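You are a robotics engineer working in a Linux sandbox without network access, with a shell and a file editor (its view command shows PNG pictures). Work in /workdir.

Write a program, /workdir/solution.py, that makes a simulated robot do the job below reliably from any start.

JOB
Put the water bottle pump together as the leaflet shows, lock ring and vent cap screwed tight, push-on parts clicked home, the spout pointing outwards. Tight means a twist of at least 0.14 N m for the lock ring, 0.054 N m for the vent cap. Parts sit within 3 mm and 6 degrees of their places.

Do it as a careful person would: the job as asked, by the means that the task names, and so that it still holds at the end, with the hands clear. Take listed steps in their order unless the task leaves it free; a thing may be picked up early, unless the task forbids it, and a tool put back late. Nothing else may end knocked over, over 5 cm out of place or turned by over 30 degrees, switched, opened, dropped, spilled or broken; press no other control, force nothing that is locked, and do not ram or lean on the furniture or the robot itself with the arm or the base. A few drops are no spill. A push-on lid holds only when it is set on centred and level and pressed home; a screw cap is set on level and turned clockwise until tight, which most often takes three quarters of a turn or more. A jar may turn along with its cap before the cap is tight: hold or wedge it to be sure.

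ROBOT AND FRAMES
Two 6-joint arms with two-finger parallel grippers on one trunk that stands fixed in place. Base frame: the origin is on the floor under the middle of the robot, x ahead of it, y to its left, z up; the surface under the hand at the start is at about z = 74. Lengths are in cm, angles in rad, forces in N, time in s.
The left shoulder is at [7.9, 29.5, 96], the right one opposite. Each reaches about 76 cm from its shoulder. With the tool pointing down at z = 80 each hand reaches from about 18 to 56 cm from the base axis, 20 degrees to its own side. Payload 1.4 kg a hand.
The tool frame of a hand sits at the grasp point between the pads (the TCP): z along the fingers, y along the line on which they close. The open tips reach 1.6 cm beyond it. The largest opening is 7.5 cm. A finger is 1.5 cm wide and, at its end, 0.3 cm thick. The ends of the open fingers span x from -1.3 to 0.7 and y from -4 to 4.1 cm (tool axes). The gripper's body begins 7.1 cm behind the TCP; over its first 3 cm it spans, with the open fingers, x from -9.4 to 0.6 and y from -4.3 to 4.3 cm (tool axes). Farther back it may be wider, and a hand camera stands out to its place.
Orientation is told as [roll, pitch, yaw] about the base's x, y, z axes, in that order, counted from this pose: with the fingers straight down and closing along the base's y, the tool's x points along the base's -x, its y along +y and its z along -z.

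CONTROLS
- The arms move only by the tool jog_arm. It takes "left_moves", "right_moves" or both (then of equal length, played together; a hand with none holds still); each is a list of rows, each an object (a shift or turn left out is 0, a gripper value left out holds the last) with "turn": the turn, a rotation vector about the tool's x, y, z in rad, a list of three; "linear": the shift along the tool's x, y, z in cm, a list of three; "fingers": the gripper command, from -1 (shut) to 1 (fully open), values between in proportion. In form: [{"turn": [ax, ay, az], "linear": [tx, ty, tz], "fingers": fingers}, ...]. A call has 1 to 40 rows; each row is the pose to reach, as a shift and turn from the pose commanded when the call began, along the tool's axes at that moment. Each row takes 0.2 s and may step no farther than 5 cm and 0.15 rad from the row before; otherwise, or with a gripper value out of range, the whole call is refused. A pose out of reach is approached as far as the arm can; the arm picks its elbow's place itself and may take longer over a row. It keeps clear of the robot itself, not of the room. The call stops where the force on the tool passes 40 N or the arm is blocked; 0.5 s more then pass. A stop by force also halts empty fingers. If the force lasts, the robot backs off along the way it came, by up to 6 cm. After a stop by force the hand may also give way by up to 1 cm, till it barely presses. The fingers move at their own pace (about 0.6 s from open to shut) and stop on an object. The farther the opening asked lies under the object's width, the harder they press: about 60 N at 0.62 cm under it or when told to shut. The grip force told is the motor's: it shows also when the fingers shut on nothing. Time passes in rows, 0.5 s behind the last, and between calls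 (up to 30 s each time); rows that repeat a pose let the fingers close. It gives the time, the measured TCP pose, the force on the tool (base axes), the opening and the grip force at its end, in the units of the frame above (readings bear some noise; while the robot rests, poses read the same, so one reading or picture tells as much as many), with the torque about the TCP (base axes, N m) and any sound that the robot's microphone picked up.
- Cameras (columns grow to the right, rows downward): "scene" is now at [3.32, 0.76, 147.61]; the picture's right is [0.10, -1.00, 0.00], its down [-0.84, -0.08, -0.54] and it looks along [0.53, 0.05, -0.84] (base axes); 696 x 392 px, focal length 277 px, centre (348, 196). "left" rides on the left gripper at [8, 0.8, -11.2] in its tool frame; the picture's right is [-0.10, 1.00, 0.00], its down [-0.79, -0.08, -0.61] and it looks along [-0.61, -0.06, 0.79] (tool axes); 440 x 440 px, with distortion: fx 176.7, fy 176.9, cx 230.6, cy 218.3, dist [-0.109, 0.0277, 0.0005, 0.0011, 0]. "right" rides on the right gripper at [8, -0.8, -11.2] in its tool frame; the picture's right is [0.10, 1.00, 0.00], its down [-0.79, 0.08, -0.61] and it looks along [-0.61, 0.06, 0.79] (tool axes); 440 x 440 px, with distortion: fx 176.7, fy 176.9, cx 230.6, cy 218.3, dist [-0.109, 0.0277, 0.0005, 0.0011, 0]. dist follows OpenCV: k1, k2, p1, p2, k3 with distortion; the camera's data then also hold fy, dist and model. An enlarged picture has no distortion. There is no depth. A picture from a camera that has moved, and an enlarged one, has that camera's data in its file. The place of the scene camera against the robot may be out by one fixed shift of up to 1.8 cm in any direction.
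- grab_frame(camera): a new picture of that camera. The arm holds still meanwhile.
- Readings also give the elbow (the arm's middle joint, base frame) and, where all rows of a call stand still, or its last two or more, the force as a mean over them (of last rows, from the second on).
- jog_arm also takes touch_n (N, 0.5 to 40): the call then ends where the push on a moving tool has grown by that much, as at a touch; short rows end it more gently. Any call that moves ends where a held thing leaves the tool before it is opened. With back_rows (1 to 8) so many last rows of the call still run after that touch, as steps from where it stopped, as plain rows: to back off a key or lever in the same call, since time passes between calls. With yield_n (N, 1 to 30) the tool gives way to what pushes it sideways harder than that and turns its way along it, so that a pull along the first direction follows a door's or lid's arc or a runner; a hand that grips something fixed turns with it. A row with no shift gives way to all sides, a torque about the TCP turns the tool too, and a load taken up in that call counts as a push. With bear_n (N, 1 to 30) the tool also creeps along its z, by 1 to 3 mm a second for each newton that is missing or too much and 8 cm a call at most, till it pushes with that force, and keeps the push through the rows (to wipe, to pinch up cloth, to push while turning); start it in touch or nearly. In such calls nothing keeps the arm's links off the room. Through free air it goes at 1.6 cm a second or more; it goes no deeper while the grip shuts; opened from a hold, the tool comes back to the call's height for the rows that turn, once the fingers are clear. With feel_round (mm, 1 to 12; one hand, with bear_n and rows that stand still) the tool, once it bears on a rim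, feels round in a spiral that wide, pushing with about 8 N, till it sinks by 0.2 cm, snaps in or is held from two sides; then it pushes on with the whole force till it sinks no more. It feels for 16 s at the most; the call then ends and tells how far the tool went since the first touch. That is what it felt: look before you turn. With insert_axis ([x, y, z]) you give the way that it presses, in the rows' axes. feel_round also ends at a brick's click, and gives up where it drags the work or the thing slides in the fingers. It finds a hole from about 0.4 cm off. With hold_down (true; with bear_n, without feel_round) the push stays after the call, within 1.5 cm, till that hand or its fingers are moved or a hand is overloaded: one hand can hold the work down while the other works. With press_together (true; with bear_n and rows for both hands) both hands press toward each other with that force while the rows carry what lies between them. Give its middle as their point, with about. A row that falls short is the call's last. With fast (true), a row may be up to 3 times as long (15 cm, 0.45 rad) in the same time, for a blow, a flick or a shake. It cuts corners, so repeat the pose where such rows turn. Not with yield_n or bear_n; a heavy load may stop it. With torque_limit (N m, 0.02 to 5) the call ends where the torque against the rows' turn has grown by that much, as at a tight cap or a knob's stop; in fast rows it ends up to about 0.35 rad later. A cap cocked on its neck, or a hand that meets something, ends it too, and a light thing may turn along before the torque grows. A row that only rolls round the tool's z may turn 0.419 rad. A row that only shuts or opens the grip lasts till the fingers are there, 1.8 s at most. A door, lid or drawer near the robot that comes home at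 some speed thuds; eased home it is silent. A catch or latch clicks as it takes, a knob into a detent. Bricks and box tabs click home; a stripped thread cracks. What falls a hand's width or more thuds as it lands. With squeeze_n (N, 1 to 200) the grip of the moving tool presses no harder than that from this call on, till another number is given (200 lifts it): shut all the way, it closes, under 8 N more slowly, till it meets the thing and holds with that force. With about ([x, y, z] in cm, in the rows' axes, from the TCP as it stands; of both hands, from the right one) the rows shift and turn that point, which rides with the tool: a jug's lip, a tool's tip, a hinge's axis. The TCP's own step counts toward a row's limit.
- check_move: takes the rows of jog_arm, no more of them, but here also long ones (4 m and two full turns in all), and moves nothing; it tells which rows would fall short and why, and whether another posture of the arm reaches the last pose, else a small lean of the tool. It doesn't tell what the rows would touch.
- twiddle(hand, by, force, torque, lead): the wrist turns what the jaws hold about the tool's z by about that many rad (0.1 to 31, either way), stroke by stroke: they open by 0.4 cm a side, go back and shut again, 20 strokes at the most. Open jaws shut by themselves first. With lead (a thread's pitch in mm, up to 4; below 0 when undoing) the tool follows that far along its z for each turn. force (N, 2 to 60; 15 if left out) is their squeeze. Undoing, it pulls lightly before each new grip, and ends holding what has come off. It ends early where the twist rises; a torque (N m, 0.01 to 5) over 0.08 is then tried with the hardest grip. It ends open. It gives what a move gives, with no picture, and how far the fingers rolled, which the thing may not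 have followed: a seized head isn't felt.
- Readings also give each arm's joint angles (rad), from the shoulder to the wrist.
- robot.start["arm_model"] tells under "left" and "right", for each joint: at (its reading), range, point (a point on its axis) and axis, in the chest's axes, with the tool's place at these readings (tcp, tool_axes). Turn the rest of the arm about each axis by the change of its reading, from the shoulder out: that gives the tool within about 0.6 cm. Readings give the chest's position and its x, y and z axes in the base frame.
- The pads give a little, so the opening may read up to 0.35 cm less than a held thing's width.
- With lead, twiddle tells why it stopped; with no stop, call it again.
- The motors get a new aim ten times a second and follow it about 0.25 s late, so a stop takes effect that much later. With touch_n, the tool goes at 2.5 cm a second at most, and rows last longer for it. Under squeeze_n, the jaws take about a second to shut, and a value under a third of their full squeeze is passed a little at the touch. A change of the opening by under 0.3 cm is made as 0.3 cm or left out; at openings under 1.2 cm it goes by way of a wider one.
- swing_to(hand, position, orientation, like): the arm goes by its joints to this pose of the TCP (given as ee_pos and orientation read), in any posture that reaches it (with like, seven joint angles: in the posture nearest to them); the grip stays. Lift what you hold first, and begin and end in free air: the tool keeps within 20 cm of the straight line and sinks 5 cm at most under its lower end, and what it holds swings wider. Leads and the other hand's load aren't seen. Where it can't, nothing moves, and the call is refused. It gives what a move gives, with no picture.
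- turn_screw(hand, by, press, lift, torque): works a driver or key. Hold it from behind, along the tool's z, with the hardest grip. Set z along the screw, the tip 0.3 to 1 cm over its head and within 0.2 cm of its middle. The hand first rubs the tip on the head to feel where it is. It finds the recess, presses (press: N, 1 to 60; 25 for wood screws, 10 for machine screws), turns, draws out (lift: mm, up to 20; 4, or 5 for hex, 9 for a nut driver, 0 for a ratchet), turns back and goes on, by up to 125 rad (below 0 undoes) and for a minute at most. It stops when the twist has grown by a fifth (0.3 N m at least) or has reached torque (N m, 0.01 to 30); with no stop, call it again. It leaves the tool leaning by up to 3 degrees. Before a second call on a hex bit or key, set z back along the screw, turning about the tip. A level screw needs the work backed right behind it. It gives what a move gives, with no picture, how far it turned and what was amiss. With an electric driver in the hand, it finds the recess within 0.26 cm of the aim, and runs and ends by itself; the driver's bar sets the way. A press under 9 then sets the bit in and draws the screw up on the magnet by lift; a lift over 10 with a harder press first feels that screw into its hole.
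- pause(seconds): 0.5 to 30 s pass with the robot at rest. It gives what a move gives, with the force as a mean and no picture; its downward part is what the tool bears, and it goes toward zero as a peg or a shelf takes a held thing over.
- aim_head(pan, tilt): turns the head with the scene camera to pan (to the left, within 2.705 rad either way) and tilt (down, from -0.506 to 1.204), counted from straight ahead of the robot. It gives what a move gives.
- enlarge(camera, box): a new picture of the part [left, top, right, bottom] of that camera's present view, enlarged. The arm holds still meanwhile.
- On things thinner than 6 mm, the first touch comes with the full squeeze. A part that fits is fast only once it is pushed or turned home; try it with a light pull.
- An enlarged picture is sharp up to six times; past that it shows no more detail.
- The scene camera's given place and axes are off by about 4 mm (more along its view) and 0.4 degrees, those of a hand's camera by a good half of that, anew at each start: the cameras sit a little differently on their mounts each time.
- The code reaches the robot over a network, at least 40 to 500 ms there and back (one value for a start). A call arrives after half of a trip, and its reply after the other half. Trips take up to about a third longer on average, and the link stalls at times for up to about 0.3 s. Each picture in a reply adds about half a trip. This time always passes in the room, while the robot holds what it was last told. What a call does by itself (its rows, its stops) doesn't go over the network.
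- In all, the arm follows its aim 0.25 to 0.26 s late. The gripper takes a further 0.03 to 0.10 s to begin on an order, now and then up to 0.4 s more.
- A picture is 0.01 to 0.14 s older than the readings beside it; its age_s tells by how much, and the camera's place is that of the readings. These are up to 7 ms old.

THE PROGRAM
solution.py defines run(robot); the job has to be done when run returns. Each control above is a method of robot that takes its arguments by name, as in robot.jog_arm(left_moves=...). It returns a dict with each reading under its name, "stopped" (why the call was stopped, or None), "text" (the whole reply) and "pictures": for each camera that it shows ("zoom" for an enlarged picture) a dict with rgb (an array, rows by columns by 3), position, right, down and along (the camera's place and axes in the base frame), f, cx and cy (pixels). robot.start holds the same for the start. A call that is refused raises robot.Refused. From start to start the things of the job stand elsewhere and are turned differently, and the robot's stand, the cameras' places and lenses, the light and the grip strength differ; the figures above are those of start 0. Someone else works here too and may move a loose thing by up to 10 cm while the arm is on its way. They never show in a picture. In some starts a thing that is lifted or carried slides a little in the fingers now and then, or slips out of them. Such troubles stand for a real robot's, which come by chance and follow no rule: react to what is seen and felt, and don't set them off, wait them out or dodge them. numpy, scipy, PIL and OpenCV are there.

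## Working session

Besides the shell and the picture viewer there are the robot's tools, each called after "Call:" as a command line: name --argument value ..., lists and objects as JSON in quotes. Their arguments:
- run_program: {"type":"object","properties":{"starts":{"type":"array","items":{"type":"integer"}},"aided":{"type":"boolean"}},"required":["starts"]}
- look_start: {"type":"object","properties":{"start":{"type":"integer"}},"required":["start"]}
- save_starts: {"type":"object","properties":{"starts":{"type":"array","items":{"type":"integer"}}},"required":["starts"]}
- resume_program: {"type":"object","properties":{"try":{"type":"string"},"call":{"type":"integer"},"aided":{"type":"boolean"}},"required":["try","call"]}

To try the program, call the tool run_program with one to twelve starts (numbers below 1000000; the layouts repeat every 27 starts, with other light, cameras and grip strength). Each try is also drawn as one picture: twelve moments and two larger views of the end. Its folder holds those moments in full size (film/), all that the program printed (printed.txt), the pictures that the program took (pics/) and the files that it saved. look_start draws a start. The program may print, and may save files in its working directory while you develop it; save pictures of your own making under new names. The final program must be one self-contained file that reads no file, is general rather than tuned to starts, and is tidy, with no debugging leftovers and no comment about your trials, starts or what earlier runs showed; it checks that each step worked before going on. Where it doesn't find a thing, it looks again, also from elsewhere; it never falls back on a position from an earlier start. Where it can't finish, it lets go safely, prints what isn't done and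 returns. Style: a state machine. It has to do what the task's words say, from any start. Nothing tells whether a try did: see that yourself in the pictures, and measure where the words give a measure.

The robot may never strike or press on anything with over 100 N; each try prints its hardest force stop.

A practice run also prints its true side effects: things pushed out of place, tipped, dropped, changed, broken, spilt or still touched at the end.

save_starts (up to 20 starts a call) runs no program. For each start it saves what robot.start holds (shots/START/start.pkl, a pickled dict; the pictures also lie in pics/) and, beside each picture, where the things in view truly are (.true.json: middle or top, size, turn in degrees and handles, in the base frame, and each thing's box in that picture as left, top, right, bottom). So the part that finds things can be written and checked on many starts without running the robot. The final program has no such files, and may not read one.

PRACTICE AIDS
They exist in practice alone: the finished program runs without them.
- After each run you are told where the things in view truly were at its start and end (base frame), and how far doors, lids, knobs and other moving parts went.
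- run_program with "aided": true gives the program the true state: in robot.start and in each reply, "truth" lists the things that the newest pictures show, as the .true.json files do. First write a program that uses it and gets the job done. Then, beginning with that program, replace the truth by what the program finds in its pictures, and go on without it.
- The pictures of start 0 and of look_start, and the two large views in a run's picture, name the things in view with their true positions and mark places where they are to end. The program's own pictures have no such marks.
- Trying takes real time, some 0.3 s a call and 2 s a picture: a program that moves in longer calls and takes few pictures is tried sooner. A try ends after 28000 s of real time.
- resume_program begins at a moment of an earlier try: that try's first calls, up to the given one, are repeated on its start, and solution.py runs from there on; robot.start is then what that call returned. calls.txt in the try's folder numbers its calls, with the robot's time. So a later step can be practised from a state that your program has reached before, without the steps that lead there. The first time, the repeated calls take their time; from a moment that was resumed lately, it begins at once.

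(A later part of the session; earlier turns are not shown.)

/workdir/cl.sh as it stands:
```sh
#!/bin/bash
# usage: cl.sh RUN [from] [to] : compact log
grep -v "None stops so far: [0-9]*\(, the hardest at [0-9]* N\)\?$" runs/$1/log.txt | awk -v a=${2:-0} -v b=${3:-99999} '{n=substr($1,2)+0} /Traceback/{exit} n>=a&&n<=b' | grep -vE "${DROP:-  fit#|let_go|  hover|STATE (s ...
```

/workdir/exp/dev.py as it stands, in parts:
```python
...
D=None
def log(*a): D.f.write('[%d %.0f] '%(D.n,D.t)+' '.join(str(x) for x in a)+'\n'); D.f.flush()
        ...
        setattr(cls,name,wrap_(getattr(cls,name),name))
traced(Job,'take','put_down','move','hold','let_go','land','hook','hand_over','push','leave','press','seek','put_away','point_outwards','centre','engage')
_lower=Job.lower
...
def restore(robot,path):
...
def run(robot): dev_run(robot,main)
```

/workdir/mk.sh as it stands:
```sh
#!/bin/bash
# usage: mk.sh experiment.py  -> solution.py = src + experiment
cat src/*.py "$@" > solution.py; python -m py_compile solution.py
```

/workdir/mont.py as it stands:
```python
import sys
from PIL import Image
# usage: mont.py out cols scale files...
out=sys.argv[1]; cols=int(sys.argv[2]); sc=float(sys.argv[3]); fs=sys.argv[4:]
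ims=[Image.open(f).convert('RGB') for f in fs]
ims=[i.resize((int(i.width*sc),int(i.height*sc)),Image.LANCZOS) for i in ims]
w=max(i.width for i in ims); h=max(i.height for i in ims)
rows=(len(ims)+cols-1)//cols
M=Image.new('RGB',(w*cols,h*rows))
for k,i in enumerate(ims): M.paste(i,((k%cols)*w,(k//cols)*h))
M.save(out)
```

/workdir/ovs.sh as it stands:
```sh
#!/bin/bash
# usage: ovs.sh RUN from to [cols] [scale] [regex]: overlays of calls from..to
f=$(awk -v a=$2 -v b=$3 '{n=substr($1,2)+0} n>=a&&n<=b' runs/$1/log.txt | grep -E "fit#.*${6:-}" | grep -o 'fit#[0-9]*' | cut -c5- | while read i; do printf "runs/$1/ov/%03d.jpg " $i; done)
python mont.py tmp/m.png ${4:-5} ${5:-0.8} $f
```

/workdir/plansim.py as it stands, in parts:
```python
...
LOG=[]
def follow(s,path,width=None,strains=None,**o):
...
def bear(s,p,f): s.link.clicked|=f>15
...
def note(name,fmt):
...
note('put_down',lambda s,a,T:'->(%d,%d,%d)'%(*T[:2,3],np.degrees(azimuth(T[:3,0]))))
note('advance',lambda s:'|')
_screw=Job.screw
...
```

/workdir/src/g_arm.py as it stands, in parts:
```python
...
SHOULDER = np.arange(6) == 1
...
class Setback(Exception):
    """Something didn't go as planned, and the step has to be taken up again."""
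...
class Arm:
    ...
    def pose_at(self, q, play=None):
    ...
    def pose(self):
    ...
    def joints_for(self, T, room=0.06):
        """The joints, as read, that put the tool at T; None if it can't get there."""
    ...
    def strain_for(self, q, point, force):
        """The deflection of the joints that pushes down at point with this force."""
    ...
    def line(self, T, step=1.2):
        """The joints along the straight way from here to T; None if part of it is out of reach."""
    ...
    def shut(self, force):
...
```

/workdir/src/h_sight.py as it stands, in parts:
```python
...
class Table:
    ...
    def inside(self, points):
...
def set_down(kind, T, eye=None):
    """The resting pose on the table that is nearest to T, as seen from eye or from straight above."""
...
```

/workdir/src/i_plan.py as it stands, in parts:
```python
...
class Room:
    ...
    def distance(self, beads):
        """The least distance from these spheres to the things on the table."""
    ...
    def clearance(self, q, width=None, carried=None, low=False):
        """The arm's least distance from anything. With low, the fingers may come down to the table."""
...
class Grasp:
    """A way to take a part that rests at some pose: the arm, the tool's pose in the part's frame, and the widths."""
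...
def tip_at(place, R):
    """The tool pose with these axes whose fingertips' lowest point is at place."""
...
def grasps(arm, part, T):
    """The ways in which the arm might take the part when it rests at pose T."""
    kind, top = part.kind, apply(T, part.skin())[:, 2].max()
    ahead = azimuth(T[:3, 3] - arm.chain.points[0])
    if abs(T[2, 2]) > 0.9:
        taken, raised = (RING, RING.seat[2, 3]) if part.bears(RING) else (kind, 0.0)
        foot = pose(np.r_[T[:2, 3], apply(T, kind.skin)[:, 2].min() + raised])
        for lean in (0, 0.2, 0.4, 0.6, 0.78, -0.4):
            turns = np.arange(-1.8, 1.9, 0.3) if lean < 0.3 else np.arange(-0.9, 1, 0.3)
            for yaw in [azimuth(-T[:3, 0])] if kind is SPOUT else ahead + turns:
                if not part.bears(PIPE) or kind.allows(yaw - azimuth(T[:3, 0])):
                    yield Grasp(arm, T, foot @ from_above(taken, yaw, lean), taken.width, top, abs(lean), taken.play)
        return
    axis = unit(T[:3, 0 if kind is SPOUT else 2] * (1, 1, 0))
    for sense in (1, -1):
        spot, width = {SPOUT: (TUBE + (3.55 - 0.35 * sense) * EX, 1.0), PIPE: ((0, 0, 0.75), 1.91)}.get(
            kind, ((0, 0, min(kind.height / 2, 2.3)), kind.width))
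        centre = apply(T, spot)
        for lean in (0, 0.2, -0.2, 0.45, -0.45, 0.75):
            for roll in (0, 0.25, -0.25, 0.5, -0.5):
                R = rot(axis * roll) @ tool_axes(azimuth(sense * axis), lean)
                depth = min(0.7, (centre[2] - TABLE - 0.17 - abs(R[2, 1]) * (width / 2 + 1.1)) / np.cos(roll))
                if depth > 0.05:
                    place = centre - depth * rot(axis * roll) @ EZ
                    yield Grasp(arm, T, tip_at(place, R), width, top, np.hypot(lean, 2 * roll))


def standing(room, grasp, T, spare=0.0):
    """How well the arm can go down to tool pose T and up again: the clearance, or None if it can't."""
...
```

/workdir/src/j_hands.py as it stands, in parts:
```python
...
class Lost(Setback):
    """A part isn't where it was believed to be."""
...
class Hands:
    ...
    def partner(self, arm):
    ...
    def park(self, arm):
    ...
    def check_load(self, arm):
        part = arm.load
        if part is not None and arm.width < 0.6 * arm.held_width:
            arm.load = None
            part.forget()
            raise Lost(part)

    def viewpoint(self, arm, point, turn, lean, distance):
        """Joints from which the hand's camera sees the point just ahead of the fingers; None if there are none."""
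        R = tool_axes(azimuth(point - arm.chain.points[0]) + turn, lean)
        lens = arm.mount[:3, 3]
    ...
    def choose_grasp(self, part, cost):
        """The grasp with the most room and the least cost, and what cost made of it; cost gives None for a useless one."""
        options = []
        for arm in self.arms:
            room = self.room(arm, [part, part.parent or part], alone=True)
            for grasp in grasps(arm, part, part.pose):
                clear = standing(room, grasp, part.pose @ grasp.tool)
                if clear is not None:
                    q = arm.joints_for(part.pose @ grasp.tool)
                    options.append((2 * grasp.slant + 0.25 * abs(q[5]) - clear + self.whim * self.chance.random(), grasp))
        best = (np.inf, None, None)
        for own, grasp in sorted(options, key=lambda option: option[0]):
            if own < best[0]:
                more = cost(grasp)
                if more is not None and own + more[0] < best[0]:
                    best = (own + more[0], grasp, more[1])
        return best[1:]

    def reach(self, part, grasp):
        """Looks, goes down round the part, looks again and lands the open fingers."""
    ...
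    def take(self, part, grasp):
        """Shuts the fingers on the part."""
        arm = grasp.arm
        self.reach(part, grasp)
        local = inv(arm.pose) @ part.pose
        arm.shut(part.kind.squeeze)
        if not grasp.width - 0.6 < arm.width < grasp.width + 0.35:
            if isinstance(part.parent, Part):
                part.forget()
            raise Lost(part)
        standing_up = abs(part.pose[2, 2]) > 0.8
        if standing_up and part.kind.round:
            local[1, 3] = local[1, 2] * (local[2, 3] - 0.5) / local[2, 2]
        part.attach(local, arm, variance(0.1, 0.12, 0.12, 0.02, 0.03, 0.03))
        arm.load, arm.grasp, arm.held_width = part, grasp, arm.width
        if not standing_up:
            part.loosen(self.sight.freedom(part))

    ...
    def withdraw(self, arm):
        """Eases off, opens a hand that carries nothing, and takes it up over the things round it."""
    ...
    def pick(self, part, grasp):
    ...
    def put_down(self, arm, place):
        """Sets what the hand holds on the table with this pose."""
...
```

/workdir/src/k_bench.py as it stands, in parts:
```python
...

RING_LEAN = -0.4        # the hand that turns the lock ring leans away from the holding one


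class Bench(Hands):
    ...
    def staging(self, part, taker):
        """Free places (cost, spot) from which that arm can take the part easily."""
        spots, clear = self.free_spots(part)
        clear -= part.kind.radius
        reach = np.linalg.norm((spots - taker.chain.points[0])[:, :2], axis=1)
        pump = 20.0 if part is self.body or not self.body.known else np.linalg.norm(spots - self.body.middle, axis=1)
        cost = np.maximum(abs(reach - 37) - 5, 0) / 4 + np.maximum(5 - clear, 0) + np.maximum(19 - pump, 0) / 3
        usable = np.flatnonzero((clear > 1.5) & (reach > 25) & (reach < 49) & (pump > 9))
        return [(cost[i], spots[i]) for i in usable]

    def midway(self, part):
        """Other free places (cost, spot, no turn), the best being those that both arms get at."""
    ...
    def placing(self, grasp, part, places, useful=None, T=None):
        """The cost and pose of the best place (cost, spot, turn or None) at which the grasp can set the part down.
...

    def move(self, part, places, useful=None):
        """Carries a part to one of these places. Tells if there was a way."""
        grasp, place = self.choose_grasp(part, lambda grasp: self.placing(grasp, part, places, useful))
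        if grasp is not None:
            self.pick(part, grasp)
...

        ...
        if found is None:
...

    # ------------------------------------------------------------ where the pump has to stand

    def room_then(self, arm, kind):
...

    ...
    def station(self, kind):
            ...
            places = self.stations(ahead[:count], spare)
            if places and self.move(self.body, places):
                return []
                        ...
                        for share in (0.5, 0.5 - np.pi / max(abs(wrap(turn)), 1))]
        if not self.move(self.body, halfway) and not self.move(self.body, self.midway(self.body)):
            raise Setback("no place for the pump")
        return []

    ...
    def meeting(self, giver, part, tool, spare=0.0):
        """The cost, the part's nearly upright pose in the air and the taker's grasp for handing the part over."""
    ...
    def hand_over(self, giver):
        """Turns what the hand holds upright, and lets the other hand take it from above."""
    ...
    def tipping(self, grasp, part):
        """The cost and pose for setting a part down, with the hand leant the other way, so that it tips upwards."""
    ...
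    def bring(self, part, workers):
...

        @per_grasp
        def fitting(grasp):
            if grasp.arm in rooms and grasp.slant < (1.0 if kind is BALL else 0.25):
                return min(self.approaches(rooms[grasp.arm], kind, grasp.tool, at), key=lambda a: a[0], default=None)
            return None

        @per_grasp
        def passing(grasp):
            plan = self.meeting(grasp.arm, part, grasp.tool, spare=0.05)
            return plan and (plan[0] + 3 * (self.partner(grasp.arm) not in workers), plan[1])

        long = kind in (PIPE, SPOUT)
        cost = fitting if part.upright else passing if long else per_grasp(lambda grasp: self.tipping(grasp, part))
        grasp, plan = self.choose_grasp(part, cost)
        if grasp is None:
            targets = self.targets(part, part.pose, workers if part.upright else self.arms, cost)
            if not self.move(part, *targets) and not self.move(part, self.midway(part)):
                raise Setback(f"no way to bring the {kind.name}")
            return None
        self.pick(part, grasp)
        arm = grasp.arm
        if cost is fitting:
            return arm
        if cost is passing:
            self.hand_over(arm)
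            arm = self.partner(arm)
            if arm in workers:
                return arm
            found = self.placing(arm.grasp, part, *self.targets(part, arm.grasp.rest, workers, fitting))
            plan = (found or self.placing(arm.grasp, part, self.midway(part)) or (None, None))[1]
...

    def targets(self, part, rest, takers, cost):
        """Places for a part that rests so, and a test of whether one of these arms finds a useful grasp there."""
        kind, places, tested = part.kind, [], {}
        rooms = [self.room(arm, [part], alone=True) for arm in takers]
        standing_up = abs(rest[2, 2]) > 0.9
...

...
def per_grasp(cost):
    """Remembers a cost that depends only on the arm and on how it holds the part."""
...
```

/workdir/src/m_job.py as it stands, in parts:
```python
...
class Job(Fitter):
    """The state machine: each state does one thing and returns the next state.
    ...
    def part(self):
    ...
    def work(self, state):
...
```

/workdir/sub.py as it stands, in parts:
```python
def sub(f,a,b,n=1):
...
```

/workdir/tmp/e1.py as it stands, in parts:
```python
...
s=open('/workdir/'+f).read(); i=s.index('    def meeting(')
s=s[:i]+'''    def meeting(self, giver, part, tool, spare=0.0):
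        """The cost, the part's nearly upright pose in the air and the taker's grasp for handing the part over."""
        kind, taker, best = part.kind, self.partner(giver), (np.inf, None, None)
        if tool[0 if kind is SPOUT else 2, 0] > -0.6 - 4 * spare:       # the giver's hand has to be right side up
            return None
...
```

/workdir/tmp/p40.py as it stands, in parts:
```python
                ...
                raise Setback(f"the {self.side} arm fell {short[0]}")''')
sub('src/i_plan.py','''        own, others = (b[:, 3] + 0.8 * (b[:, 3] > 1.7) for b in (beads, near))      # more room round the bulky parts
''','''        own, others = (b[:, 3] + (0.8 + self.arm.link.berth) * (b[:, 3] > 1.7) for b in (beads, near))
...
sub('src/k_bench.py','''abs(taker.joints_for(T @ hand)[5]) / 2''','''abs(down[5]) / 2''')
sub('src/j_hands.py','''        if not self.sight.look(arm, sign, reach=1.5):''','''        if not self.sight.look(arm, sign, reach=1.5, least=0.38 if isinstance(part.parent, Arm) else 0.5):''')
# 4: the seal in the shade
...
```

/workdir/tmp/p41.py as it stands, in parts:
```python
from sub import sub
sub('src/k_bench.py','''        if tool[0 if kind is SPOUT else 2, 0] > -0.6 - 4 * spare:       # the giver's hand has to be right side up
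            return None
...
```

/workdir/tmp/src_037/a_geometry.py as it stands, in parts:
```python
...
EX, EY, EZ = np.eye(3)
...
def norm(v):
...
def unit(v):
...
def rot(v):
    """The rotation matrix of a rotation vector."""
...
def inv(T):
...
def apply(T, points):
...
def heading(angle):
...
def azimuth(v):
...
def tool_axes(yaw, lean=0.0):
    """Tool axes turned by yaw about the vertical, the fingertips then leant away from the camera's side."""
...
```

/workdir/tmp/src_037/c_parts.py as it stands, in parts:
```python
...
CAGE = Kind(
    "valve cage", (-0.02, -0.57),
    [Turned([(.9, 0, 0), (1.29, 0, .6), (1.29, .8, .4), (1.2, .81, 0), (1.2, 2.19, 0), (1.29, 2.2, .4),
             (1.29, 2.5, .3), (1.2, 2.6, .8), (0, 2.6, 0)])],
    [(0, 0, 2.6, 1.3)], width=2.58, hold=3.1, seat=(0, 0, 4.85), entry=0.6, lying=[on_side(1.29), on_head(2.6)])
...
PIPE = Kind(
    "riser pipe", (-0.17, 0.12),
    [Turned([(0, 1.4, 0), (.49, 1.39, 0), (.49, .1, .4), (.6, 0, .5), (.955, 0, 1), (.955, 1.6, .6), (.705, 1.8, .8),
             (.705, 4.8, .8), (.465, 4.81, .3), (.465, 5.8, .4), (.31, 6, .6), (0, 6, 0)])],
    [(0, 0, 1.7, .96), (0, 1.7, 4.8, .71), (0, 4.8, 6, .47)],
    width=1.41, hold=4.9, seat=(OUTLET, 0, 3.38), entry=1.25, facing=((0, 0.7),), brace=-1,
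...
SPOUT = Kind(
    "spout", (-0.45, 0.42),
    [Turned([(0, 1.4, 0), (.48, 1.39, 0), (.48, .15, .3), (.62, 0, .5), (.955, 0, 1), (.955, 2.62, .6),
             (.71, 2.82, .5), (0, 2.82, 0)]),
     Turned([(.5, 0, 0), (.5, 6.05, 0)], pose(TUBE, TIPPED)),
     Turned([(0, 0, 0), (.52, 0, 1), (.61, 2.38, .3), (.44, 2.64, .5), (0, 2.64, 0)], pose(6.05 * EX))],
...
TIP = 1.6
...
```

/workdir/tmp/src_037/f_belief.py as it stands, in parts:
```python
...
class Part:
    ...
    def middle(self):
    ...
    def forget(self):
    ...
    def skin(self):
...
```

```bash
cd /workdir && sed -n 60,145p src/f_belief.py; grep -n "def tool_axes" -A12 src/a_geometry.py
```

```text
class Part:
    """A part and its pose: on the table, or in the frame of the hand or the body that carries it."""

    def __init__(self, kind, belief):
        self.kind, self.belief = kind, belief
        self.local, self.parent, self.fitted = None, None, []

    @property
    def pose(self):
        return self.local if self.parent is None else self.parent.pose @ self.local

    @property
    def known(self):
        return self.local is not None and getattr(self.parent, "known", True)

    @property
    def loose(self):
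        """Whether it stands about, on the table or on the pump, neither carried nor counted as fitted."""
        on_part = isinstance(self.parent, Part) and self.parent.loose and self not in self.parent.fitted
        return self.local is not None and (self.parent is None or on_part)

    @property
    def middle(self):
        return apply(self.pose, self.kind.middle)

    @property
    def upright(self):
        return self.pose[2, 2] > 0.97

    def put(self, T, parent, cov):
        self.attach(T if parent is None else inv(parent.pose) @ T, parent, cov)

    def attach(self, local, parent, cov):
        self.forget()
        self.parent, self.local = parent, local
        self.belief.start(self, cov)

    def forget(self):
        if isinstance(self.parent, Part) and self in self.parent.fitted:
            self.parent.fitted.remove(self)
        self.parent = self.local = None

    def rest(self, T, within=0.3):
        """Stands or lies on the table at about T."""
        exact = 0.003 if abs(T[2, 2]) > 0.97 else 0.02
        self.put(T, None, variance(within, within, 3 * exact + 0.02, exact, exact, min(within / 5, 0.3)))

    def loosen(self, cov):
        self.belief.fade(self, np.ones(6), cov)

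    def correct(self, step):
        if self.local is not None:
            if self.kind is BALL:       # only its middle matters
                step = np.r_[step[:3] + cross(step[3:], self.local[:3, :3] @ BALL.middle), 0, 0, 0]
            self.local = nudged(self.local, step)

    def terms(self, point):
        block = lever(self.pose[:3, 3], point)
        if self.parent is None:
            return [(self, block)]
        return [(self, block @ twice(self.parent.pose[:3, :3])), *self.parent.terms(point)]

    def members(self):
        """Its kind and the kinds of the parts fitted to it, with their poses in its frame."""
        return [(self.kind, np.eye(4))] + [(part.kind, part.local) for part in self.fitted]

    def bears(self, kind):
        return any(part.kind is kind for part in self.fitted)

    def shapes(self):
        return [(kind.shape, at) for kind, at in self.members()]

    def skin(self):
        return np.vstack([apply(at, kind.skin) for kind, at in self.members()])

    def columns(self):
        """Upright columns (x, y, radius, top) that cover it."""
        T = self.pose
        if not self.upright:
            p = apply(T, self.skin())
            return np.c_[p[:, :2], np.full(len(p), 0.2), p[:, 2]]
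        tops = np.vstack([np.c_[apply(T @ at, np.c_[k.bulk[:, 0], 0 * k.bulk[:, 0], k.bulk[:, 2]]), k.bulk[:, 3]]
                          for k, at in self.members()])
        return tops[:, [0, 1, 3, 2]]
97:def tool_axes(yaw, lean=0.0):
98-    """Tool axes turned by yaw about the vertical, the fingertips then leant away from the camera's side."""
99-    return rot(heading(yaw - np.pi / 2) * lean) @ rot(EZ * yaw) @ DOWN
100-
101-
102-def tool_yaw(T):
103-    return azimuth(T[:3, 1]) - np.pi / 2
104-
```

```bash
cd /workdir && cp -r src tmp/src_041 && cat > tmp/ed.py <<'E'
from sub import sub
f='src/k_bench.py'
sub(f,'''        """Free places (cost, spot) from which that arm can take the part easily."""
''','''        """Free places (cost, spot) from which that arm can take the part, the cheaper the more easily."""
''')
sub(f,"(reach > 25) & (reach < 49) & (pump > 9)","(reach > 25) & (reach < 62) & (pump > 9)")
sub(f,'''        @per_grasp
        def passing(grasp):
            plan = self.meeting(grasp.arm, part, grasp.tool, spare=0.05)
            return plan and (plan[0] + 3 * (self.partner(grasp.arm) not in workers), plan[1])

        long = kind in (PIPE, SPOUT)
        cost = fitting if part.upright else passing if long else per_grasp(lambda grasp: self.tipping(grasp, part))
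        grasp, plan = self.choose_grasp(part, cost)
        if grasp is None:
            targets = self.targets(part, part.pose, workers if part.upright else self.arms, cost)
            if not self.move(part, *targets) and not self.move(part, self.midway(part)):
                raise Setback(f"no way to bring the {kind.name}")
            return None
        self.pick(part, grasp)
        arm = grasp.arm
        if cost is fitting:
            return arm
        if cost is passing:
            self.hand_over(arm)
            arm = self.partner(arm)
            if arm in workers:
                return arm
            found = self.placing(arm.grasp, part, *self.targets(part, arm.grasp.rest, workers, fitting))
            plan = (found or self.placing(arm.grasp, part, self.midway(part)) or (None, None))[1]
        if plan is None:
            raise Setback(f"nowhere to put the {kind.name}")
        self.put_down(arm, plan)
        return None
''','''        @per_grasp
        def passing(grasp):
            return self.meeting(grasp.arm, part, grasp.tool, spare=0.05) if grasp.arm in takers else None

        if part.upright:
            cost, takers = fitting, workers
        elif kind in (PIPE, SPOUT):
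            cost, takers = passing, [self.partner(arm) for arm in workers]
        else:
            cost, takers = per_grasp(lambda grasp: self.tipping(grasp, part)), self.arms
        grasp, plan = self.choose_grasp(part, cost)
        if grasp is None:
            if not self.move(part, *self.targets(part, takers, cost)) and not self.move(part, self.midway(part)):
                self.drag(part)
            return None
        self.pick(part, grasp)
        if cost is fitting:
            return grasp.arm
        if cost is passing:
            self.hand_over(grasp.arm)
            return self.partner(grasp.arm)
        self.put_down(grasp.arm, plan)
        return None
''')
sub(f,'''    def targets(self, part, rest, takers, cost):
        """Places for a part that rests so, and a test of whether one of these arms finds a useful grasp there."""
        kind, places, tested = part.kind, [], {}
''','''    def targets(self, part, takers, cost):
        """Places for a part, and a test of whether one of these arms finds a useful grasp there."""
        kind, rest, places, tested = part.kind, part.pose, [], {}
''')
sub(f,'''    # ------------------------------------------------------------ where the pump has to stand
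''','''    def drag(self, part):
        raise Setback(f"no way to bring the {part.kind.name}")

    # ------------------------------------------------------------ where the pump has to stand
''')
sub('src/i_plan.py',"for lean in (0, 0.2, 0.4, 0.6, 0.78, -0.4):","for lean in (0, 0.2, 0.4, 0.6, 0.78, 0.9, 0.97, -0.4):")
E
PYTHONPATH=.:$PYTHONPATH python tmp/ed.py; export OMP_NUM_THREADS=1 OPENBLAS_NUM_THREADS=1; (timeout 500 python plansim.py 0 20 21 26 > tmp/a.txt 2>&1 &  timeout 500 python plansim.py 0 25 22 24 > tmp/b.txt 2>&1; wait); cat tmp/a.txt tmp/b.txt | grep -v '^ *$' | uniq | cut -c1-400
```

```text
20 body(30,49) 17s DONE: seal:L | ball:L | cage:L | body:L ->(46,18,-95) bellows:L | ring:L span0.8 | cap:L span0.9 | body:L ->(44,18,68) pipe:L(0.5) ->(53,2,-145) pipe:R(0.5) pipe:L | spout:L(0.9) ->(56,1,109) spout:R(0.5) spout:L | top:L |
21 body(60,31) 39s DONE: body:L(0.4) ->(48,31,29) seal:L | ball:L | cage:L | body:L ->(34,18,-85) bellows:L(0.2) | ring:L span0.6 | cap:R ->(36,0,-132) cap:L span0.8 | body:L ->(40,5,46) pipe:L ->(45,-3,-146) pipe:R(0.2) pipe:L | spout:R(0.2) spout:L | top:L(0.8) ->(38,36,-101) top:L |
26 body(56,18) 38s DONE: seal:R(0.8) ->(30,0,-63) seal:L | ball:L(0.4) | cage:L(1.0) ->(30,0,91) cage:L | body:L ->(40,22,-88) bellows:R ->(32,-2,125) bellows:L | ring:R ->(32,-2,115) ring:L span0.8 | cap:R ->(30,-4,-138) cap:L span0.9 | body:L ->(38,15,72) pipe:R pipe:L | spout:R ->(34,-12,112) spout:R(0.2) spout:L | top:L |
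25 body(49,41) 30s FAIL: seal:L(0.2) | ball:L(0.2) | cage:L(0.2) | body:L ->(46,17,-95) bellows:L | ring:L span0.8 | cap:L span0.9 | body:L ->(44,18,68) pipe:L(0.9) ->(55,3,-104) pipe:R(0.7) pipe:L | spout:L(0.7) ->(58,11,-167) spout:L(0.5) ->(38,31,180) spout:L(0.5) ->(58,11,-167) spout:L(0.5) ->(38,31,180) spout:L(0.5) ->(58,11,-167) spout:L(0.5) ->(38,31,180) spout:L(0.5) ->(58,11,-167) spout:L
   !! Not done: spout, press top
22 body(53,-5) 19s DONE: body:L(0.6) ->(38,24,-86) seal:R ->(36,6,2) seal:L | ball:L | cage:L | bellows:R(0.6) ->(36,6,154) bellows:L | ring:L span0.8 | cap:L span1.0 | body:L ->(38,16,72) pipe:R pipe:L | spout:R(0.7) spout:L | top:L |
24 body(26,-15) 78s DONE: seal:L ->(36,2,-156) seal:R | ball:R | cage:R(0.8) ->(38,-36,138) cage:R | body:R ->(38,-24,86) bellows:R(0.9) ->(52,-34,76) bellows:R | ring:R(0.6) ->(48,-36,58) ring:R span0.8 | cap:R span1.0 | body:R(0.4) ->(36,12,71) pipe:R(0.5) ->(33,-11,133) pipe:R pipe:L | spout:R(0.5) spout:L | top:L |
```

```bash
cd /workdir && cat > tmp/ed.py <<'E'
from sub import sub
f='src/k_bench.py'
sub(f,'''        """Carries a part to one of these places. Tells if there was a way."""
        grasp, place = self.choose_grasp(part, lambda grasp: self.placing(grasp, part, places, useful))
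''','''        """Carries a part to where the cost of its grasps says. Tells if there was a way."""
        grasp, place = self.choose_grasp(part, cost)
''')
sub(f,'''    def move(self, part, places, useful=None):
''','''    def towards(self, part, places, useful=None):
        """The cost of a grasp for carrying the part to one of these places."""
        rest = set_down(part.kind, part.pose)
        return per_grasp(lambda grasp: self.placing(grasp, part, places, useful, rest))

    def move(self, part, cost):
''')
sub(f,"if places and self.move(self.body, places):","if places and self.move(self.body, self.towards(self.body, places)):")
sub(f,'''        if not self.move(self.body, halfway) and not self.move(self.body, self.midway(self.body)):
            raise Setback("no place for the pump")
''','''        if not any(self.move(self.body, self.towards(self.body, places)) for places in (halfway, self.midway(self.body))):
            raise Setback("no place for the pump")
''')
sub(f,'''            if not self.move(part, *self.targets(part, takers, cost)) and not self.move(part, self.midway(part)):
                self.drag(part)
            return None
''','''            direct = self.towards(part, *self.targets(part, takers, cost))
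            by_stages = self.towards(part, *self.targets(part, self.arms, direct))
            if not any(self.move(part, way) for way in (direct, by_stages, self.towards(part, self.midway(part)))):
                self.drag(part)
            return None
''')
sub(f,'''    def drag(self, part):
        raise Setback(f"no way to bring the {part.kind.name}")
''','''    def drag(self, part):
        """Draws a part that no hand can take towards the robot. A hand that is rolled on its side reaches farther."""
        top, ways = apply(part.pose, part.skin())[:, 2].max(), []
        for arm, lean, roll, short in itertools.product(self.arms, (0.5, 0.8, 0.95, 1.1), (1.5, -1.5), (0, 0.25, 0.4)):
            ahead, room = azimuth(part.middle - arm.chain.points[0]), self.room(arm, [part], alone=True)
            spot = np.r_[part.middle[:2], top + 0.1] - short * part.kind.across * heading(ahead)
            grasp = Grasp(arm, part.pose, tip_at(spot, tool_axes(ahead, lean) @ rot(roll * EZ)), 0.0, top, play=0.0)
            clear = standing(room, grasp, part.pose @ grasp.tool)
            for way in (-DRAG * heading(ahead + turn) for turn in (0, 0.4, -0.4)):
                q = arm.joints_for(pose(way) @ part.pose @ grasp.tool)
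                track = np.array([(*(part.middle + share * way), part.kind.across / 2) for share in (0.3, 0.6, 1)])
                if clear is not None and q is not None and self.sight.table.inside(part.middle + way) > 5:
                    free = min(room.clearance(q, 0.0, low=True), room.distance(track), 1.5)
                    ways.append((clear + 2 * free - short + self.whim * self.chance.random(), grasp, way))
        if not ways:
            raise Setback(f"no way to bring the {part.kind.name}")
        _, grasp, way = max(ways, key=lambda w: w[0])
        arm = grasp.arm
        self.park(self.partner(arm))
        self.reach(part, grasp)
        path = arm.line(pose(way) @ arm.pose, step=0.4)
        if path is not None:
            arm.bear(apply(arm.pose, TIP * EZ), 4)
            arm.follow(path, strains=[arm.strain_for(q, apply(arm.pose_at(q), TIP * EZ), 4) for q in path])
        part.forget()
        self.withdraw(arm)
''')
sub(f,'''RING_LEAN = -0.4        # the hand that turns the lock ring leans away from the holding one
''','''RING_LEAN = -0.4        # the hand that turns the lock ring leans away from the holding one
DRAG = 10.0             # how far a part is drawn in at a time
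''')
f='src/j_hands.py'
sub(f,'''                    options.append((2 * grasp.slant + 0.25 * abs(q[5]) - clear + self.whim * self.chance.random(), grasp))
''','''                    awkward = 2 * grasp.slant + 15 * max(grasp.slant - 0.8, 0) + 0.25 * abs(q[5])
                    options.append((awkward - clear + self.whim * self.chance.random(), grasp))
''')
sub('plansim.py',"note('advance'","""_drag=Job.drag
def drag(s,p):
    T=p.pose; f=p.forget; p.forget=lambda: None; _drag(s,p); del p.forget
    a=min(s.arms,key=lambda a:norm(a.pose[:3,3]-p.middle)); LOG.append('drag%s'%a.side[0]); p.rest(pose(-8*unit((p.middle-a.chain.points[0])*(1,1,0)))@T)
Job.drag=drag
note('advance'""")
E
PYTHONPATH=.:$PYTHONPATH python tmp/ed.py; export OMP_NUM_THREADS=1 OPENBLAS_NUM_THREADS=1; (timeout 500 python plansim.py 0 20 13 26 > tmp/a.txt 2>&1 &  timeout 500 python plansim.py 0 25 24 > tmp/b.txt 2>&1; wait); cat tmp/a.txt tmp/b.txt | grep -v '^ *$' | uniq | cut -c1-500; ls runs/*start13*/cp runs/041_start26/cp | head -40
```

```text
20 body(30,49) 17s DONE: seal:L | ball:L | cage:L | body:L ->(46,18,-95) bellows:L | ring:L span0.8 | cap:L span0.9 | body:L ->(44,18,68) pipe:L(0.5) ->(53,2,-145) pipe:R(0.5) pipe:L | spout:L(0.9) ->(56,1,109) spout:R(0.5) spout:L | top:L |
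13 body(35,4) 47s DONE: dragl seal:L(0.8) ->(36,-18,103) seal:R | ball:L | cage:R(0.4) ->(38,-36,-84) cage:R | body:L ->(48,16,-98) bellows:R(0.8) ->(30,-4,-7) bellows:L | ring:R ->(30,-4,-79) ring:L span0.8 | cap:R(0.4) ->(30,-4,82) cap:L span0.9 | body:L ->(36,-3,-48) pipe:R(0.7) ->(42,14,114) pipe:L pipe:R | spout:R(0.5) ->(40,11,-25) spout:L spout:R | top:R |
26 body(56,18) 39s DONE: seal:R(0.8) ->(30,0,-63) seal:L | ball:L(0.4) | cage:L(1.0) ->(30,0,91) cage:L | body:L ->(40,22,-88) bellows:R ->(32,-2,125) bellows:L | ring:R ->(32,-2,115) ring:L span0.8 | cap:R ->(30,-4,-138) cap:L span0.9 | body:L ->(38,15,72) pipe:R pipe:L | spout:R ->(34,-12,112) spout:R(0.2) spout:L | top:L |
25 body(49,41) 17s DONE: seal:L(0.2) | ball:L(0.2) | cage:L(0.2) | body:L ->(46,17,-95) bellows:L | ring:L span0.8 | cap:L span0.9 | body:L ->(44,18,68) pipe:L(0.9) ->(55,3,-104) pipe:R(0.7) pipe:L | spout:L(0.7) ->(38,30,81) spout:L(0.5) ->(53,2,-5) spout:R(0.7) spout:L | top:L(0.8) ->(40,36,166) top:L |
24 body(26,-15) 77s DONE: seal:L ->(36,2,-156) seal:R | ball:R | cage:R(0.8) ->(38,-36,138) cage:R | body:R ->(38,-24,86) bellows:L(0.8) ->(32,-12,43) bellows:R | ring:R(0.6) ->(48,-36,58) ring:R span0.8 | cap:R span1.0 | body:R(0.4) ->(36,12,71) pipe:R(0.5) ->(33,-11,133) pipe:R pipe:L | spout:R(0.5) spout:L | top:L |
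runs/041_start26/cp:
114_check.pkl
121_survey.pkl
127_fetch.pkl
137_fit.pkl
171_check.pkl
178_survey.pkl
184_fetch.pkl
184_recover.pkl
184_survey.pkl
190_fetch.pkl
190_recover.pkl
190_survey.pkl
196_fetch.pkl
196_recover.pkl
196_survey.pkl
202_fetch.pkl
202_recover.pkl
202_survey.pkl
208_fetch.pkl
36_survey.pkl
43_fetch.pkl
60_survey.pkl
68_fetch.pkl
81_fit.pkl
ls: cannot access 'runs/*start13*/cp': No such file or directory
```

```bash
cd /workdir && cat > exp/e30.py <<'E'
def main(robot):
    H=restore(robot,'/workdir/runs/041_start26/cp/184_fetch.pkl'); D.job=H
    a=H.arms[0]
    def show_(t): log(t,'t %.1f'%D.t,'q',(a.q*1000).round().astype(int)[1:4],'lag',((a.aim-a.q)*1000).round().astype(int)[1:4],'z %.2f'%a.pose[2,3])
    for bend in (0.7,0.45,0.32,0.22):
        q=np.array([0.05,1.15-bend/2,0.24+bend,0.55-bend/2,np.pi/2,0.])
        a.follow([q]); show_('bend %.2f'%bend)
        for i in range(4): a.run([a.aim]*5); show_('  still')
        a.run([a.aim+SHOULDER*0.04,a.aim+SHOULDER*0.08]); show_(' shoulder')
        for i in range(4): a.run([a.aim]*5); show_('  still')
        a.run([a.aim+np.array([0,0,.06,0,0,0])]); show_(' elbow')
        for i in range(3): a.run([a.aim]*5); show_('  still')
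E
./mk.sh exp/dev.py exp/e30.py
```

```text
(no output)
```

Call:
resume_program --try "041_start26" --call 184

```text
start 26: the program ran to its end; ended at 426 s after 56 calls; force stops 0; side effects: none; picture: runs/043_start26/film.png
truly, at the start (base frame, cm): pump body middle [56.0, 18.4, 76.9], turned 100.0 degrees; seal ring middle [63.0, -2.3, 74.4], turned -140.0 degrees; valve ball middle [49.5, 7.0, 75.2], turned -143.0 degrees; bellows middle [42.2, -12.4, 77.6], turned 139.0 degrees; valve cage middle [74.9, 16.5, 75.3], turned -177.0 degrees; lock ring middle [47.7, -20.8, 74.9], turned 167.0 degrees; vent cap middle [40.6, -26.1, 74.8], turned -111.0 degrees; riser pipe middle [51.2, -11.7, 74.8], turned -89.0 degrees; spout middle [34.8, -19.0, 74.8], turned -103.0 degrees; press top middle [44.5, -1.5, 75.0], turned -125.0 degrees; small dish middle [49.5, 7.0, 74.5], turned -143.0 degrees; frosted lens middle [14.1, -38.2, 74.8], turned -135.0 degrees; leaflet middle [67.8, -25.8, 87.3], turned -133.0 degrees
truly, at the end (base frame, cm): pump body middle [56.0, 18.4, 76.9], turned 100.0 degrees; seal ring middle [56.2, 18.3, 78.4], turned 8.0 degrees; valve ball middle [56.1, 18.3, 79.8], turned -132.0 degrees; bellows middle [42.2, -12.4, 77.6], turned 139.0 degrees; valve cage middle [74.9, 16.5, 75.3], turned -177.0 degrees; lock ring middle [47.7, -20.8, 74.9], turned 167.0 degrees; vent cap middle [40.6, -26.1, 74.8], turned -111.0 degrees; riser pipe middle [51.2, -11.7, 74.8], turned -89.0 degrees; spout middle [34.8, -19.0, 74.8], turned -103.0 degrees; press top middle [44.5, -1.5, 75.0], turned -125.0 degrees; leaflet middle [21.8, -71.3, 87.3], turned -135.0 degrees; small dish middle [49.5, 7.0, 74.5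], turned -143.0 degrees; pump carton middle [94.0, -4.9, 81.5], turned -121.0 degrees; spot lamp base middle [-0.7, -48.8, 76.9], turned -135.0 degrees; leaflet middle [67.8, -25.8, 87.3], turned -133.0 degrees
```

```bash
cd /workdir && grep -v "stops so far" $(ls -d runs/* | tail -1)/log.txt | cut -c1-110
```

```text
[185 325] bend 0.70 t 324.9 q [805 942 222] lag [ 16 -13 -51] z 102.45
[186 327]   still t 326.8 q [805 942 196] lag [ 16 -13 -24] z 102.98
[187 329]   still t 328.8 q [805 940 197] lag [ 15 -11 -26] z 103.00
[188 331]   still t 330.7 q [807 937 199] lag [ 14  -8 -28] z 103.02
[189 333]   still t 332.6 q [806 939 196] lag [ 15 -10 -25] z 103.06
[190 334]  shoulder t 333.9 q [879 941 184] lag [ 22 -12 -13] z 98.44
[191 336]   still t 335.8 q [879 940 185] lag [ 21 -11 -13] z 98.45
[192 338]   still t 337.8 q [880 938 185] lag [ 21  -9 -14] z 98.45
[193 340]   still t 339.7 q [881 937 186] lag [ 20  -8 -14] z 98.45
[194 342]   still t 341.7 q [881 936 187] lag [ 19  -7 -15] z 98.46
[195 343]  elbow t 343.0 q [881 981 184] lag [ 19   8 -12] z 96.57
[196 345]   still t 344.9 q [881 982 182] lag [ 19   7 -11] z 96.54
[197 347]   still t 347.0 q [882 982 181] lag [ 18   7 -10] z 96.49
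[198 349]   still t 349.0 q [883 982 181] lag [18  7 -9] z 96.47
[199 351] bend 0.45 t 350.7 q [922 677 327] lag [24  2 23] z 104.82
[200 353]   still t 352.6 q [922 680 329] lag [24 -1 21] z 104.58
[201 354]   still t 354.5 q [922 682 328] lag [24 -3 22] z 104.55
[202 356]   still t 356.4 q [922 682 327] lag [24 -3 23] z 104.52
[203 358]   still t 358.4 q [924 677 332] lag [21  2 18] z 104.52
[204 360]  shoulder t 359.9 q [1010  679  340] lag [15  0 10] z 98.49
[205 362]   still t 361.8 q [1011  677  341] lag [14  2  9] z 98.49
[206 364]   still t 363.8 q [1012  675  342] lag [13  4  8] z 98.50
[207 366]   still t 365.7 q [1013  673  343] lag [12  6  7] z 98.51
[208 368]   still t 367.6 q [1013  673  343] lag [12  6  7] z 98.51
[209 369]  elbow t 368.7 q [1011  716  339] lag [14 23 11] z 96.83
[210 371]   still t 370.7 q [1013  714  342] lag [13 25  8] z 96.78
[211 373]   still t 372.6 q [1013  714  344] lag [13 25  6] z 96.73
[212 374]   still t 374.5 q [1012  718  341] lag [14 21  9] z 96.69
[213 376] bend 0.32 t 376.4 q [989 583 373] lag [-28 -34  42] z 103.23
[214 378]   still t 378.3 q [986 579 389] lag [-25 -30  26] z 103.25
[215 380]   still t 380.3 q [984 584 385] lag [-23 -35  30] z 103.30
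[216 382]   still t 382.2 q [982 588 381] lag [-21 -39  34] z 103.36
[217 384]   still t 384.1 q [985 578 388] lag [-24 -29  27] z 103.41
[218 386]  shoulder t 385.6 q [1026  549  403] lag [15  0 12] z 101.97
[219 388]   still t 387.6 q [1024  554  400] lag [17 -5 15] z 101.96
[220 390]   still t 389.6 q [1026  551  401] lag [15 -2 14] z 101.98
[221 392]   still t 391.5 q [1026  551  401] lag [15 -2 14] z 101.98
[222 393]   still t 393.4 q [1027  548  402] lag [14  1 13] z 102.00
[223 395]  elbow t 394.6 q [1027  596  406] lag [14 13  9] z 99.79
[224 396]   still t 396.5 q [1029  592  410] lag [12 17  5] z 99.74
[225 398]   still t 398.4 q [1027  598  407] lag [14 11  8] z 99.72
[226 400]   still t 400.4 q [1030  591  412] lag [11 18  3] z 99.67
[227 402] bend 0.22 t 401.9 q [1044  452  442] lag [17 -3 23] z 104.37
[228 404]   still t 403.8 q [1043  453  442] lag [17 -4 23] z 104.36
[229 406]   still t 405.8 q [1042  456  440] lag [19 -7 25] z 104.33
[230 408]   still t 407.7 q [1041  459  438] lag [ 20 -10  27] z 104.31
[231 410]   still t 409.6 q [1041  456  442] lag [19 -7 23] z 104.32
[232 411]  shoulder t 411.1 q [1121  450  457] lag [20 -1  8] z 98.87
[233 413]   still t 413.0 q [1119  455  454] lag [21 -6 11] z 98.81
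[234 415]   still t 415.0 q [1121  452  455] lag [19 -3 10] z 98.79
[235 417]   still t 416.9 q [1124  448  458] lag [17  1  7] z 98.78
[236 419]   still t 418.9 q [1121  454  455] lag [19 -5 10] z 98.73
[237 420]  elbow t 420.1 q [1126  494  461] lag [14 15  4] z 96.57
[238 422]   still t 422.0 q [1126  495  460] lag [15 14  5] z 96.56
[239 424]   still t 423.9 q [1127  492  461] lag [13 17  4] z 96.56
[240 426]   still t 425.9 q [1127  492  461] lag [13 17  4] z 96.56
[240 426] real 26 s
```

```bash
cd /workdir && cat > tmp/ed.py <<'E'
from sub import sub
f='src/j_hands.py'
sub(f,'''        local = inv(arm.pose) @ part.pose
        arm.shut(part.kind.squeeze)
''','''        arm.shut(part.kind.squeeze)
        local = inv(arm.pose) @ part.pose
''')
sub(f,'''            raise Lost(part)
        standing_up = abs(part.pose[2, 2]) > 0.8
''','''            raise Lost(part)
        if part.kind is CAGE and grasp.slant < 0.25 and (local @ grasp.tool)[2, 3] < -0.6:
            raise Setback("the fingers would reach into the pump's neck")
        standing_up = abs(part.pose[2, 2]) > 0.8
''')
E
PYTHONPATH=.:$PYTHONPATH python tmp/ed.py
cat > exp/e31.py <<'E'
def main(robot):
    H=restore(robot,'/workdir/runs/041_start26/cp/184_fetch.pkl'); D.job=H
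    del H.todo[1:]
    H.work(H.fetch)
E
./mk.sh exp/dev.py exp/e31.py; cat exp/e23.py
```

```text
def main(robot):
    H=Job(robot); _adv=Job.advance
    def adv(s): return None
    adv.__name__='advance'
    Job.advance=adv
    H.work(H.wake)
```

Call:
resume_program --try "041_start26" --call 184

```text
start 26: the program ran to its end; ended at 457 s after 75 calls; force stops 0; side effects: none; picture: runs/044_start26/film.png
truly, at the start (base frame, cm): pump body middle [56.0, 18.4, 76.9], turned 100.0 degrees; seal ring middle [63.0, -2.3, 74.4], turned -140.0 degrees; valve ball middle [49.5, 7.0, 75.2], turned -143.0 degrees; bellows middle [42.2, -12.4, 77.6], turned 139.0 degrees; valve cage middle [74.9, 16.5, 75.3], turned -177.0 degrees; lock ring middle [47.7, -20.8, 74.9], turned 167.0 degrees; vent cap middle [40.6, -26.1, 74.8], turned -111.0 degrees; riser pipe middle [51.2, -11.7, 74.8], turned -89.0 degrees; spout middle [34.8, -19.0, 74.8], turned -103.0 degrees; press top middle [44.5, -1.5, 75.0], turned -125.0 degrees; small dish middle [49.5, 7.0, 74.5], turned -143.0 degrees; frosted lens middle [14.1, -38.2, 74.8], turned -135.0 degrees; leaflet middle [67.8, -25.8, 87.3], turned -133.0 degrees
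truly, at the end (base frame, cm): pump body middle [56.1, 18.4, 76.9], turned 100.0 degrees; seal ring middle [56.3, 18.3, 78.4], turned 8.0 degrees; valve ball middle [56.1, 18.2, 79.8], turned -133.0 degrees; bellows middle [42.2, -12.4, 77.6], turned 139.0 degrees; valve cage middle [56.1, 18.2, 80.1], turned 176.0 degrees; lock ring middle [47.7, -20.8, 74.9], turned 167.0 degrees; vent cap middle [40.6, -26.1, 74.8], turned -111.0 degrees; riser pipe middle [51.2, -11.7, 74.8], turned -89.0 degrees; spout middle [34.8, -19.0, 74.8], turned -103.0 degrees; press top middle [44.5, -1.5, 75.0], turned -125.0 degrees; leaflet middle [21.8, -71.3, 87.3], turned -135.0 degrees; spot lamp base middle [-0.7, -48.8, 76.9], turned -135.0 degrees; leaflet middle [67.8, -25.8, 87.3], turned -133.0 degrees
The pump is put together.
```

```bash
cd /workdir && R=$(ls runs | tail -1); DROP=" s [a-z ]+ 0\.[6-9]" ./cl.sh $R 0 240; ./ovs.sh $R 184 215 5 0.9 " l "
```

```text
184 STATE fetch valve cage
184 station valve cage -> left
184 move valve cage 
184 take valve cage left 0.97
186 fit#1 l valve cage 0.62 326 [0.06 0.05 0.06] [-0.1 -0.5 -0.2]
189 hover l 2 calls; miss [ 0.09  0.01 -0.02] [ 0.3 -0.6 -0.4] up 24 lag [  5  13   6 -13  11  -7]
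190 fit#2 l valve cage 0.59 402 [-0.02  0.03 -0.  ] [-0.2 -0.3  0.5]
190 hover l 0 calls; miss [ 0.08  0.03 -0.02] [ 0.2 -0.6 -0.2] up 24 lag [  5  13   6 -13  11  -7]
191 descend [-0.24 -0.01 -0.51 -0.16  1.    0.31] F [-16.   3.   2. -12.  -3.  -2.]
193 put_down left 
195 fit#3 l valve cage 0.58 299 [ 0.3  -0.33  0.14] [-0.6  0.5  0.1]
197 hover l 1 calls; miss [ 0.08 -0.04 -0.05] [-0.4  0.2  0. ] up 23 lag [ 3 19  9 -8  7  2]
200 descend [-0.2  -0.37  0.37 -1.31  0.37 -0.29] F [-4.  3. 10.  6.  3.  5.]
203 STATE survey valve cage
210 STATE fetch valve cage
210 station valve cage -> left
210 take valve cage left 0.00
212 fit#13 l valve cage 0.71 325 [-0.03 -0.    0.08] [-0.  0. -0.]
214 hover l 1 calls; miss [0.04 0.24 0.08] [0.1 0.3 0. ] up 29 lag [  2  19  12  -5 -10   8]
215 fit#14 l valve cage 0.70 371 [-0.01 -0.01  0.06] [-0.  -0.1  0. ]
216 hover l 1 calls; miss [0.03 0.05 0.01] [-0.   0.2 -0.1] up 24 lag [  3  18   8  -3 -10   8]
217 descend [-0.1   0.07 -0.18  0.19  0.01  0.14] F [-2.  3.  3.  4. -5. -5.]
219 STATE fit valve cage
220 engage left 
220 land left 
221 fit#15 l pump body 0.65 750 [0.04 0.05 0.02] [ 0.2 -0.  -0.1]
222 fit#16 l valve cage 0.72 297 [-0.38  0.04 -0.05] [-0.3  0.4 -0. ]
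227 hover l 4 calls; miss [-0.04  0.07  0.02] [-0.1 -0.4  0.6] up 22 lag [ 4 15 -1  0 10  6]
228 fit#17 l pump body 0.66 633 [-0.01 -0.07  0.07] [-0.  0.  0.]
229 fit#18 l valve cage 0.70 306 [0.15 0.05 0.06] [ 0.  -0.2 -0. ]
238 hover l 7 calls; miss [ 0.03  0.01 -0.01] [-0.1  0.3 -0.1] up 22 lag [ 2 22 -5 -1  8  5]
239 fit#21 l pump body 0.65 619 [-0.01 -0.01  0.03] [ 0.   0.  -0.1]
240 fit#22 l valve cage 0.70 303 [ 0.04 -0.02  0.03] [ 0.  -0.3  0. ]
240 hover l 0 calls; miss [ 0.01  0.02 -0.  ] [-0.1  0.5 -0.1] up 22 lag [ 2 22 -5 -1  8  5]
```

View /workdir/tmp/m.png

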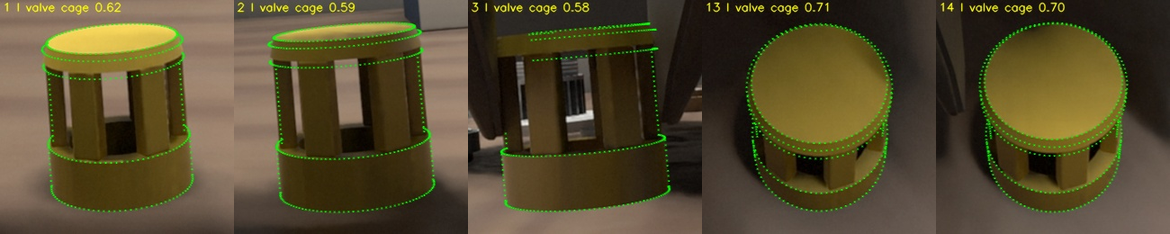

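```bash
cd /workdir && sed -i "s/traced(Job,'take',/traced(Job,'drag','take',/" exp/dev.py && ./mk.sh exp/dev.py exp/e23.py
```

```text
(no output)
```

Call:
run_program --starts '[13]'

```text
start 13: the program ran to its end; ended at 648 s after 485 calls; force stops 2, the hardest at 40 N; side effects: none; picture: runs/045_start13/film.png
truly, at the start (base frame, cm): pump body middle [35.9, 4.8, 76.9], turned 26.0 degrees; seal ring middle [75.5, 4.1, 74.4], turned -150.0 degrees; valve ball middle [50.7, 3.5, 75.2], turned -138.0 degrees; bellows middle [65.0, -2.8, 77.6], turned -64.0 degrees; valve cage middle [58.4, -13.0, 75.3], turned -39.0 degrees; lock ring middle [41.7, -10.2, 74.9], turned -63.0 degrees; vent cap middle [52.4, -3.8, 74.8], turned 30.0 degrees; riser pipe middle [26.0, -19.5, 74.8], turned -127.0 degrees; spout middle [43.6, -26.3, 74.8], turned -43.0 degrees; press top middle [51.5, -19.2, 75.0], turned -6.0 degrees; leaflet middle [64.7, -31.0, 87.3], turned -135.0 degrees; reflector middle [15.6, -48.1, 75.2], turned -135.0 degrees; small dish middle [50.7, 3.5, 74.5], turned -138.0 degrees; back door middle [32.9, 85.4, 101.9], turned to 91.0 degrees (shut 0.0, open 92.0)
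truly, at the end (base frame, cm): pump body middle [35.9, 4.8, 76.9], turned 26.0 degrees; seal ring middle [75.6, 4.1, 74.4], turned -150.0 degrees; valve ball middle [50.7, 3.5, 75.2], turned -138.0 degrees; bellows middle [65.0, -2.8, 77.6], turned -64.0 degrees; valve cage middle [58.4, -13.0, 75.3], turned -39.0 degrees; lock ring middle [41.7, -10.2, 74.9], turned -63.0 degrees; vent cap middle [52.4, -3.8, 74.8], turned 30.0 degrees; riser pipe middle [26.0, -19.5, 74.8], turned -127.0 degrees; spout middle [43.6, -26.3, 74.8], turned -43.0 degrees; press top middle [51.5, -19.2, 75.0], turned -6.0 degrees; leaflet middle [21.8, -71.3, 87.3], turned -135.0 degrees; leaflet middle [64.7, -31.0, 87.3], turned -135.0 degrees; spot lamp base middle [-0.7, -48.8, 76.9], turned -135.0 degrees
truly, parts that move: back door turns from 0 (shut) to 92 (open) degrees: 91 at the start, 91 to 91 on the way, 91 at the end
fetch: the left arm stopped in row 4 (left hand): the force on the tool passed its limit at 40 N (the readings are from after the stop); the commanded pose is now the measured one
fetch: the left arm stopped in row 4 (left hand): the force on the tool passed its limit at 40 N (the readings are from after the stop); the commanded pose is now the measured one
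Not done: seal ring, valve ball, valve cage, bellows, lock ring, vent cap, riser pipe, spout, press top
```

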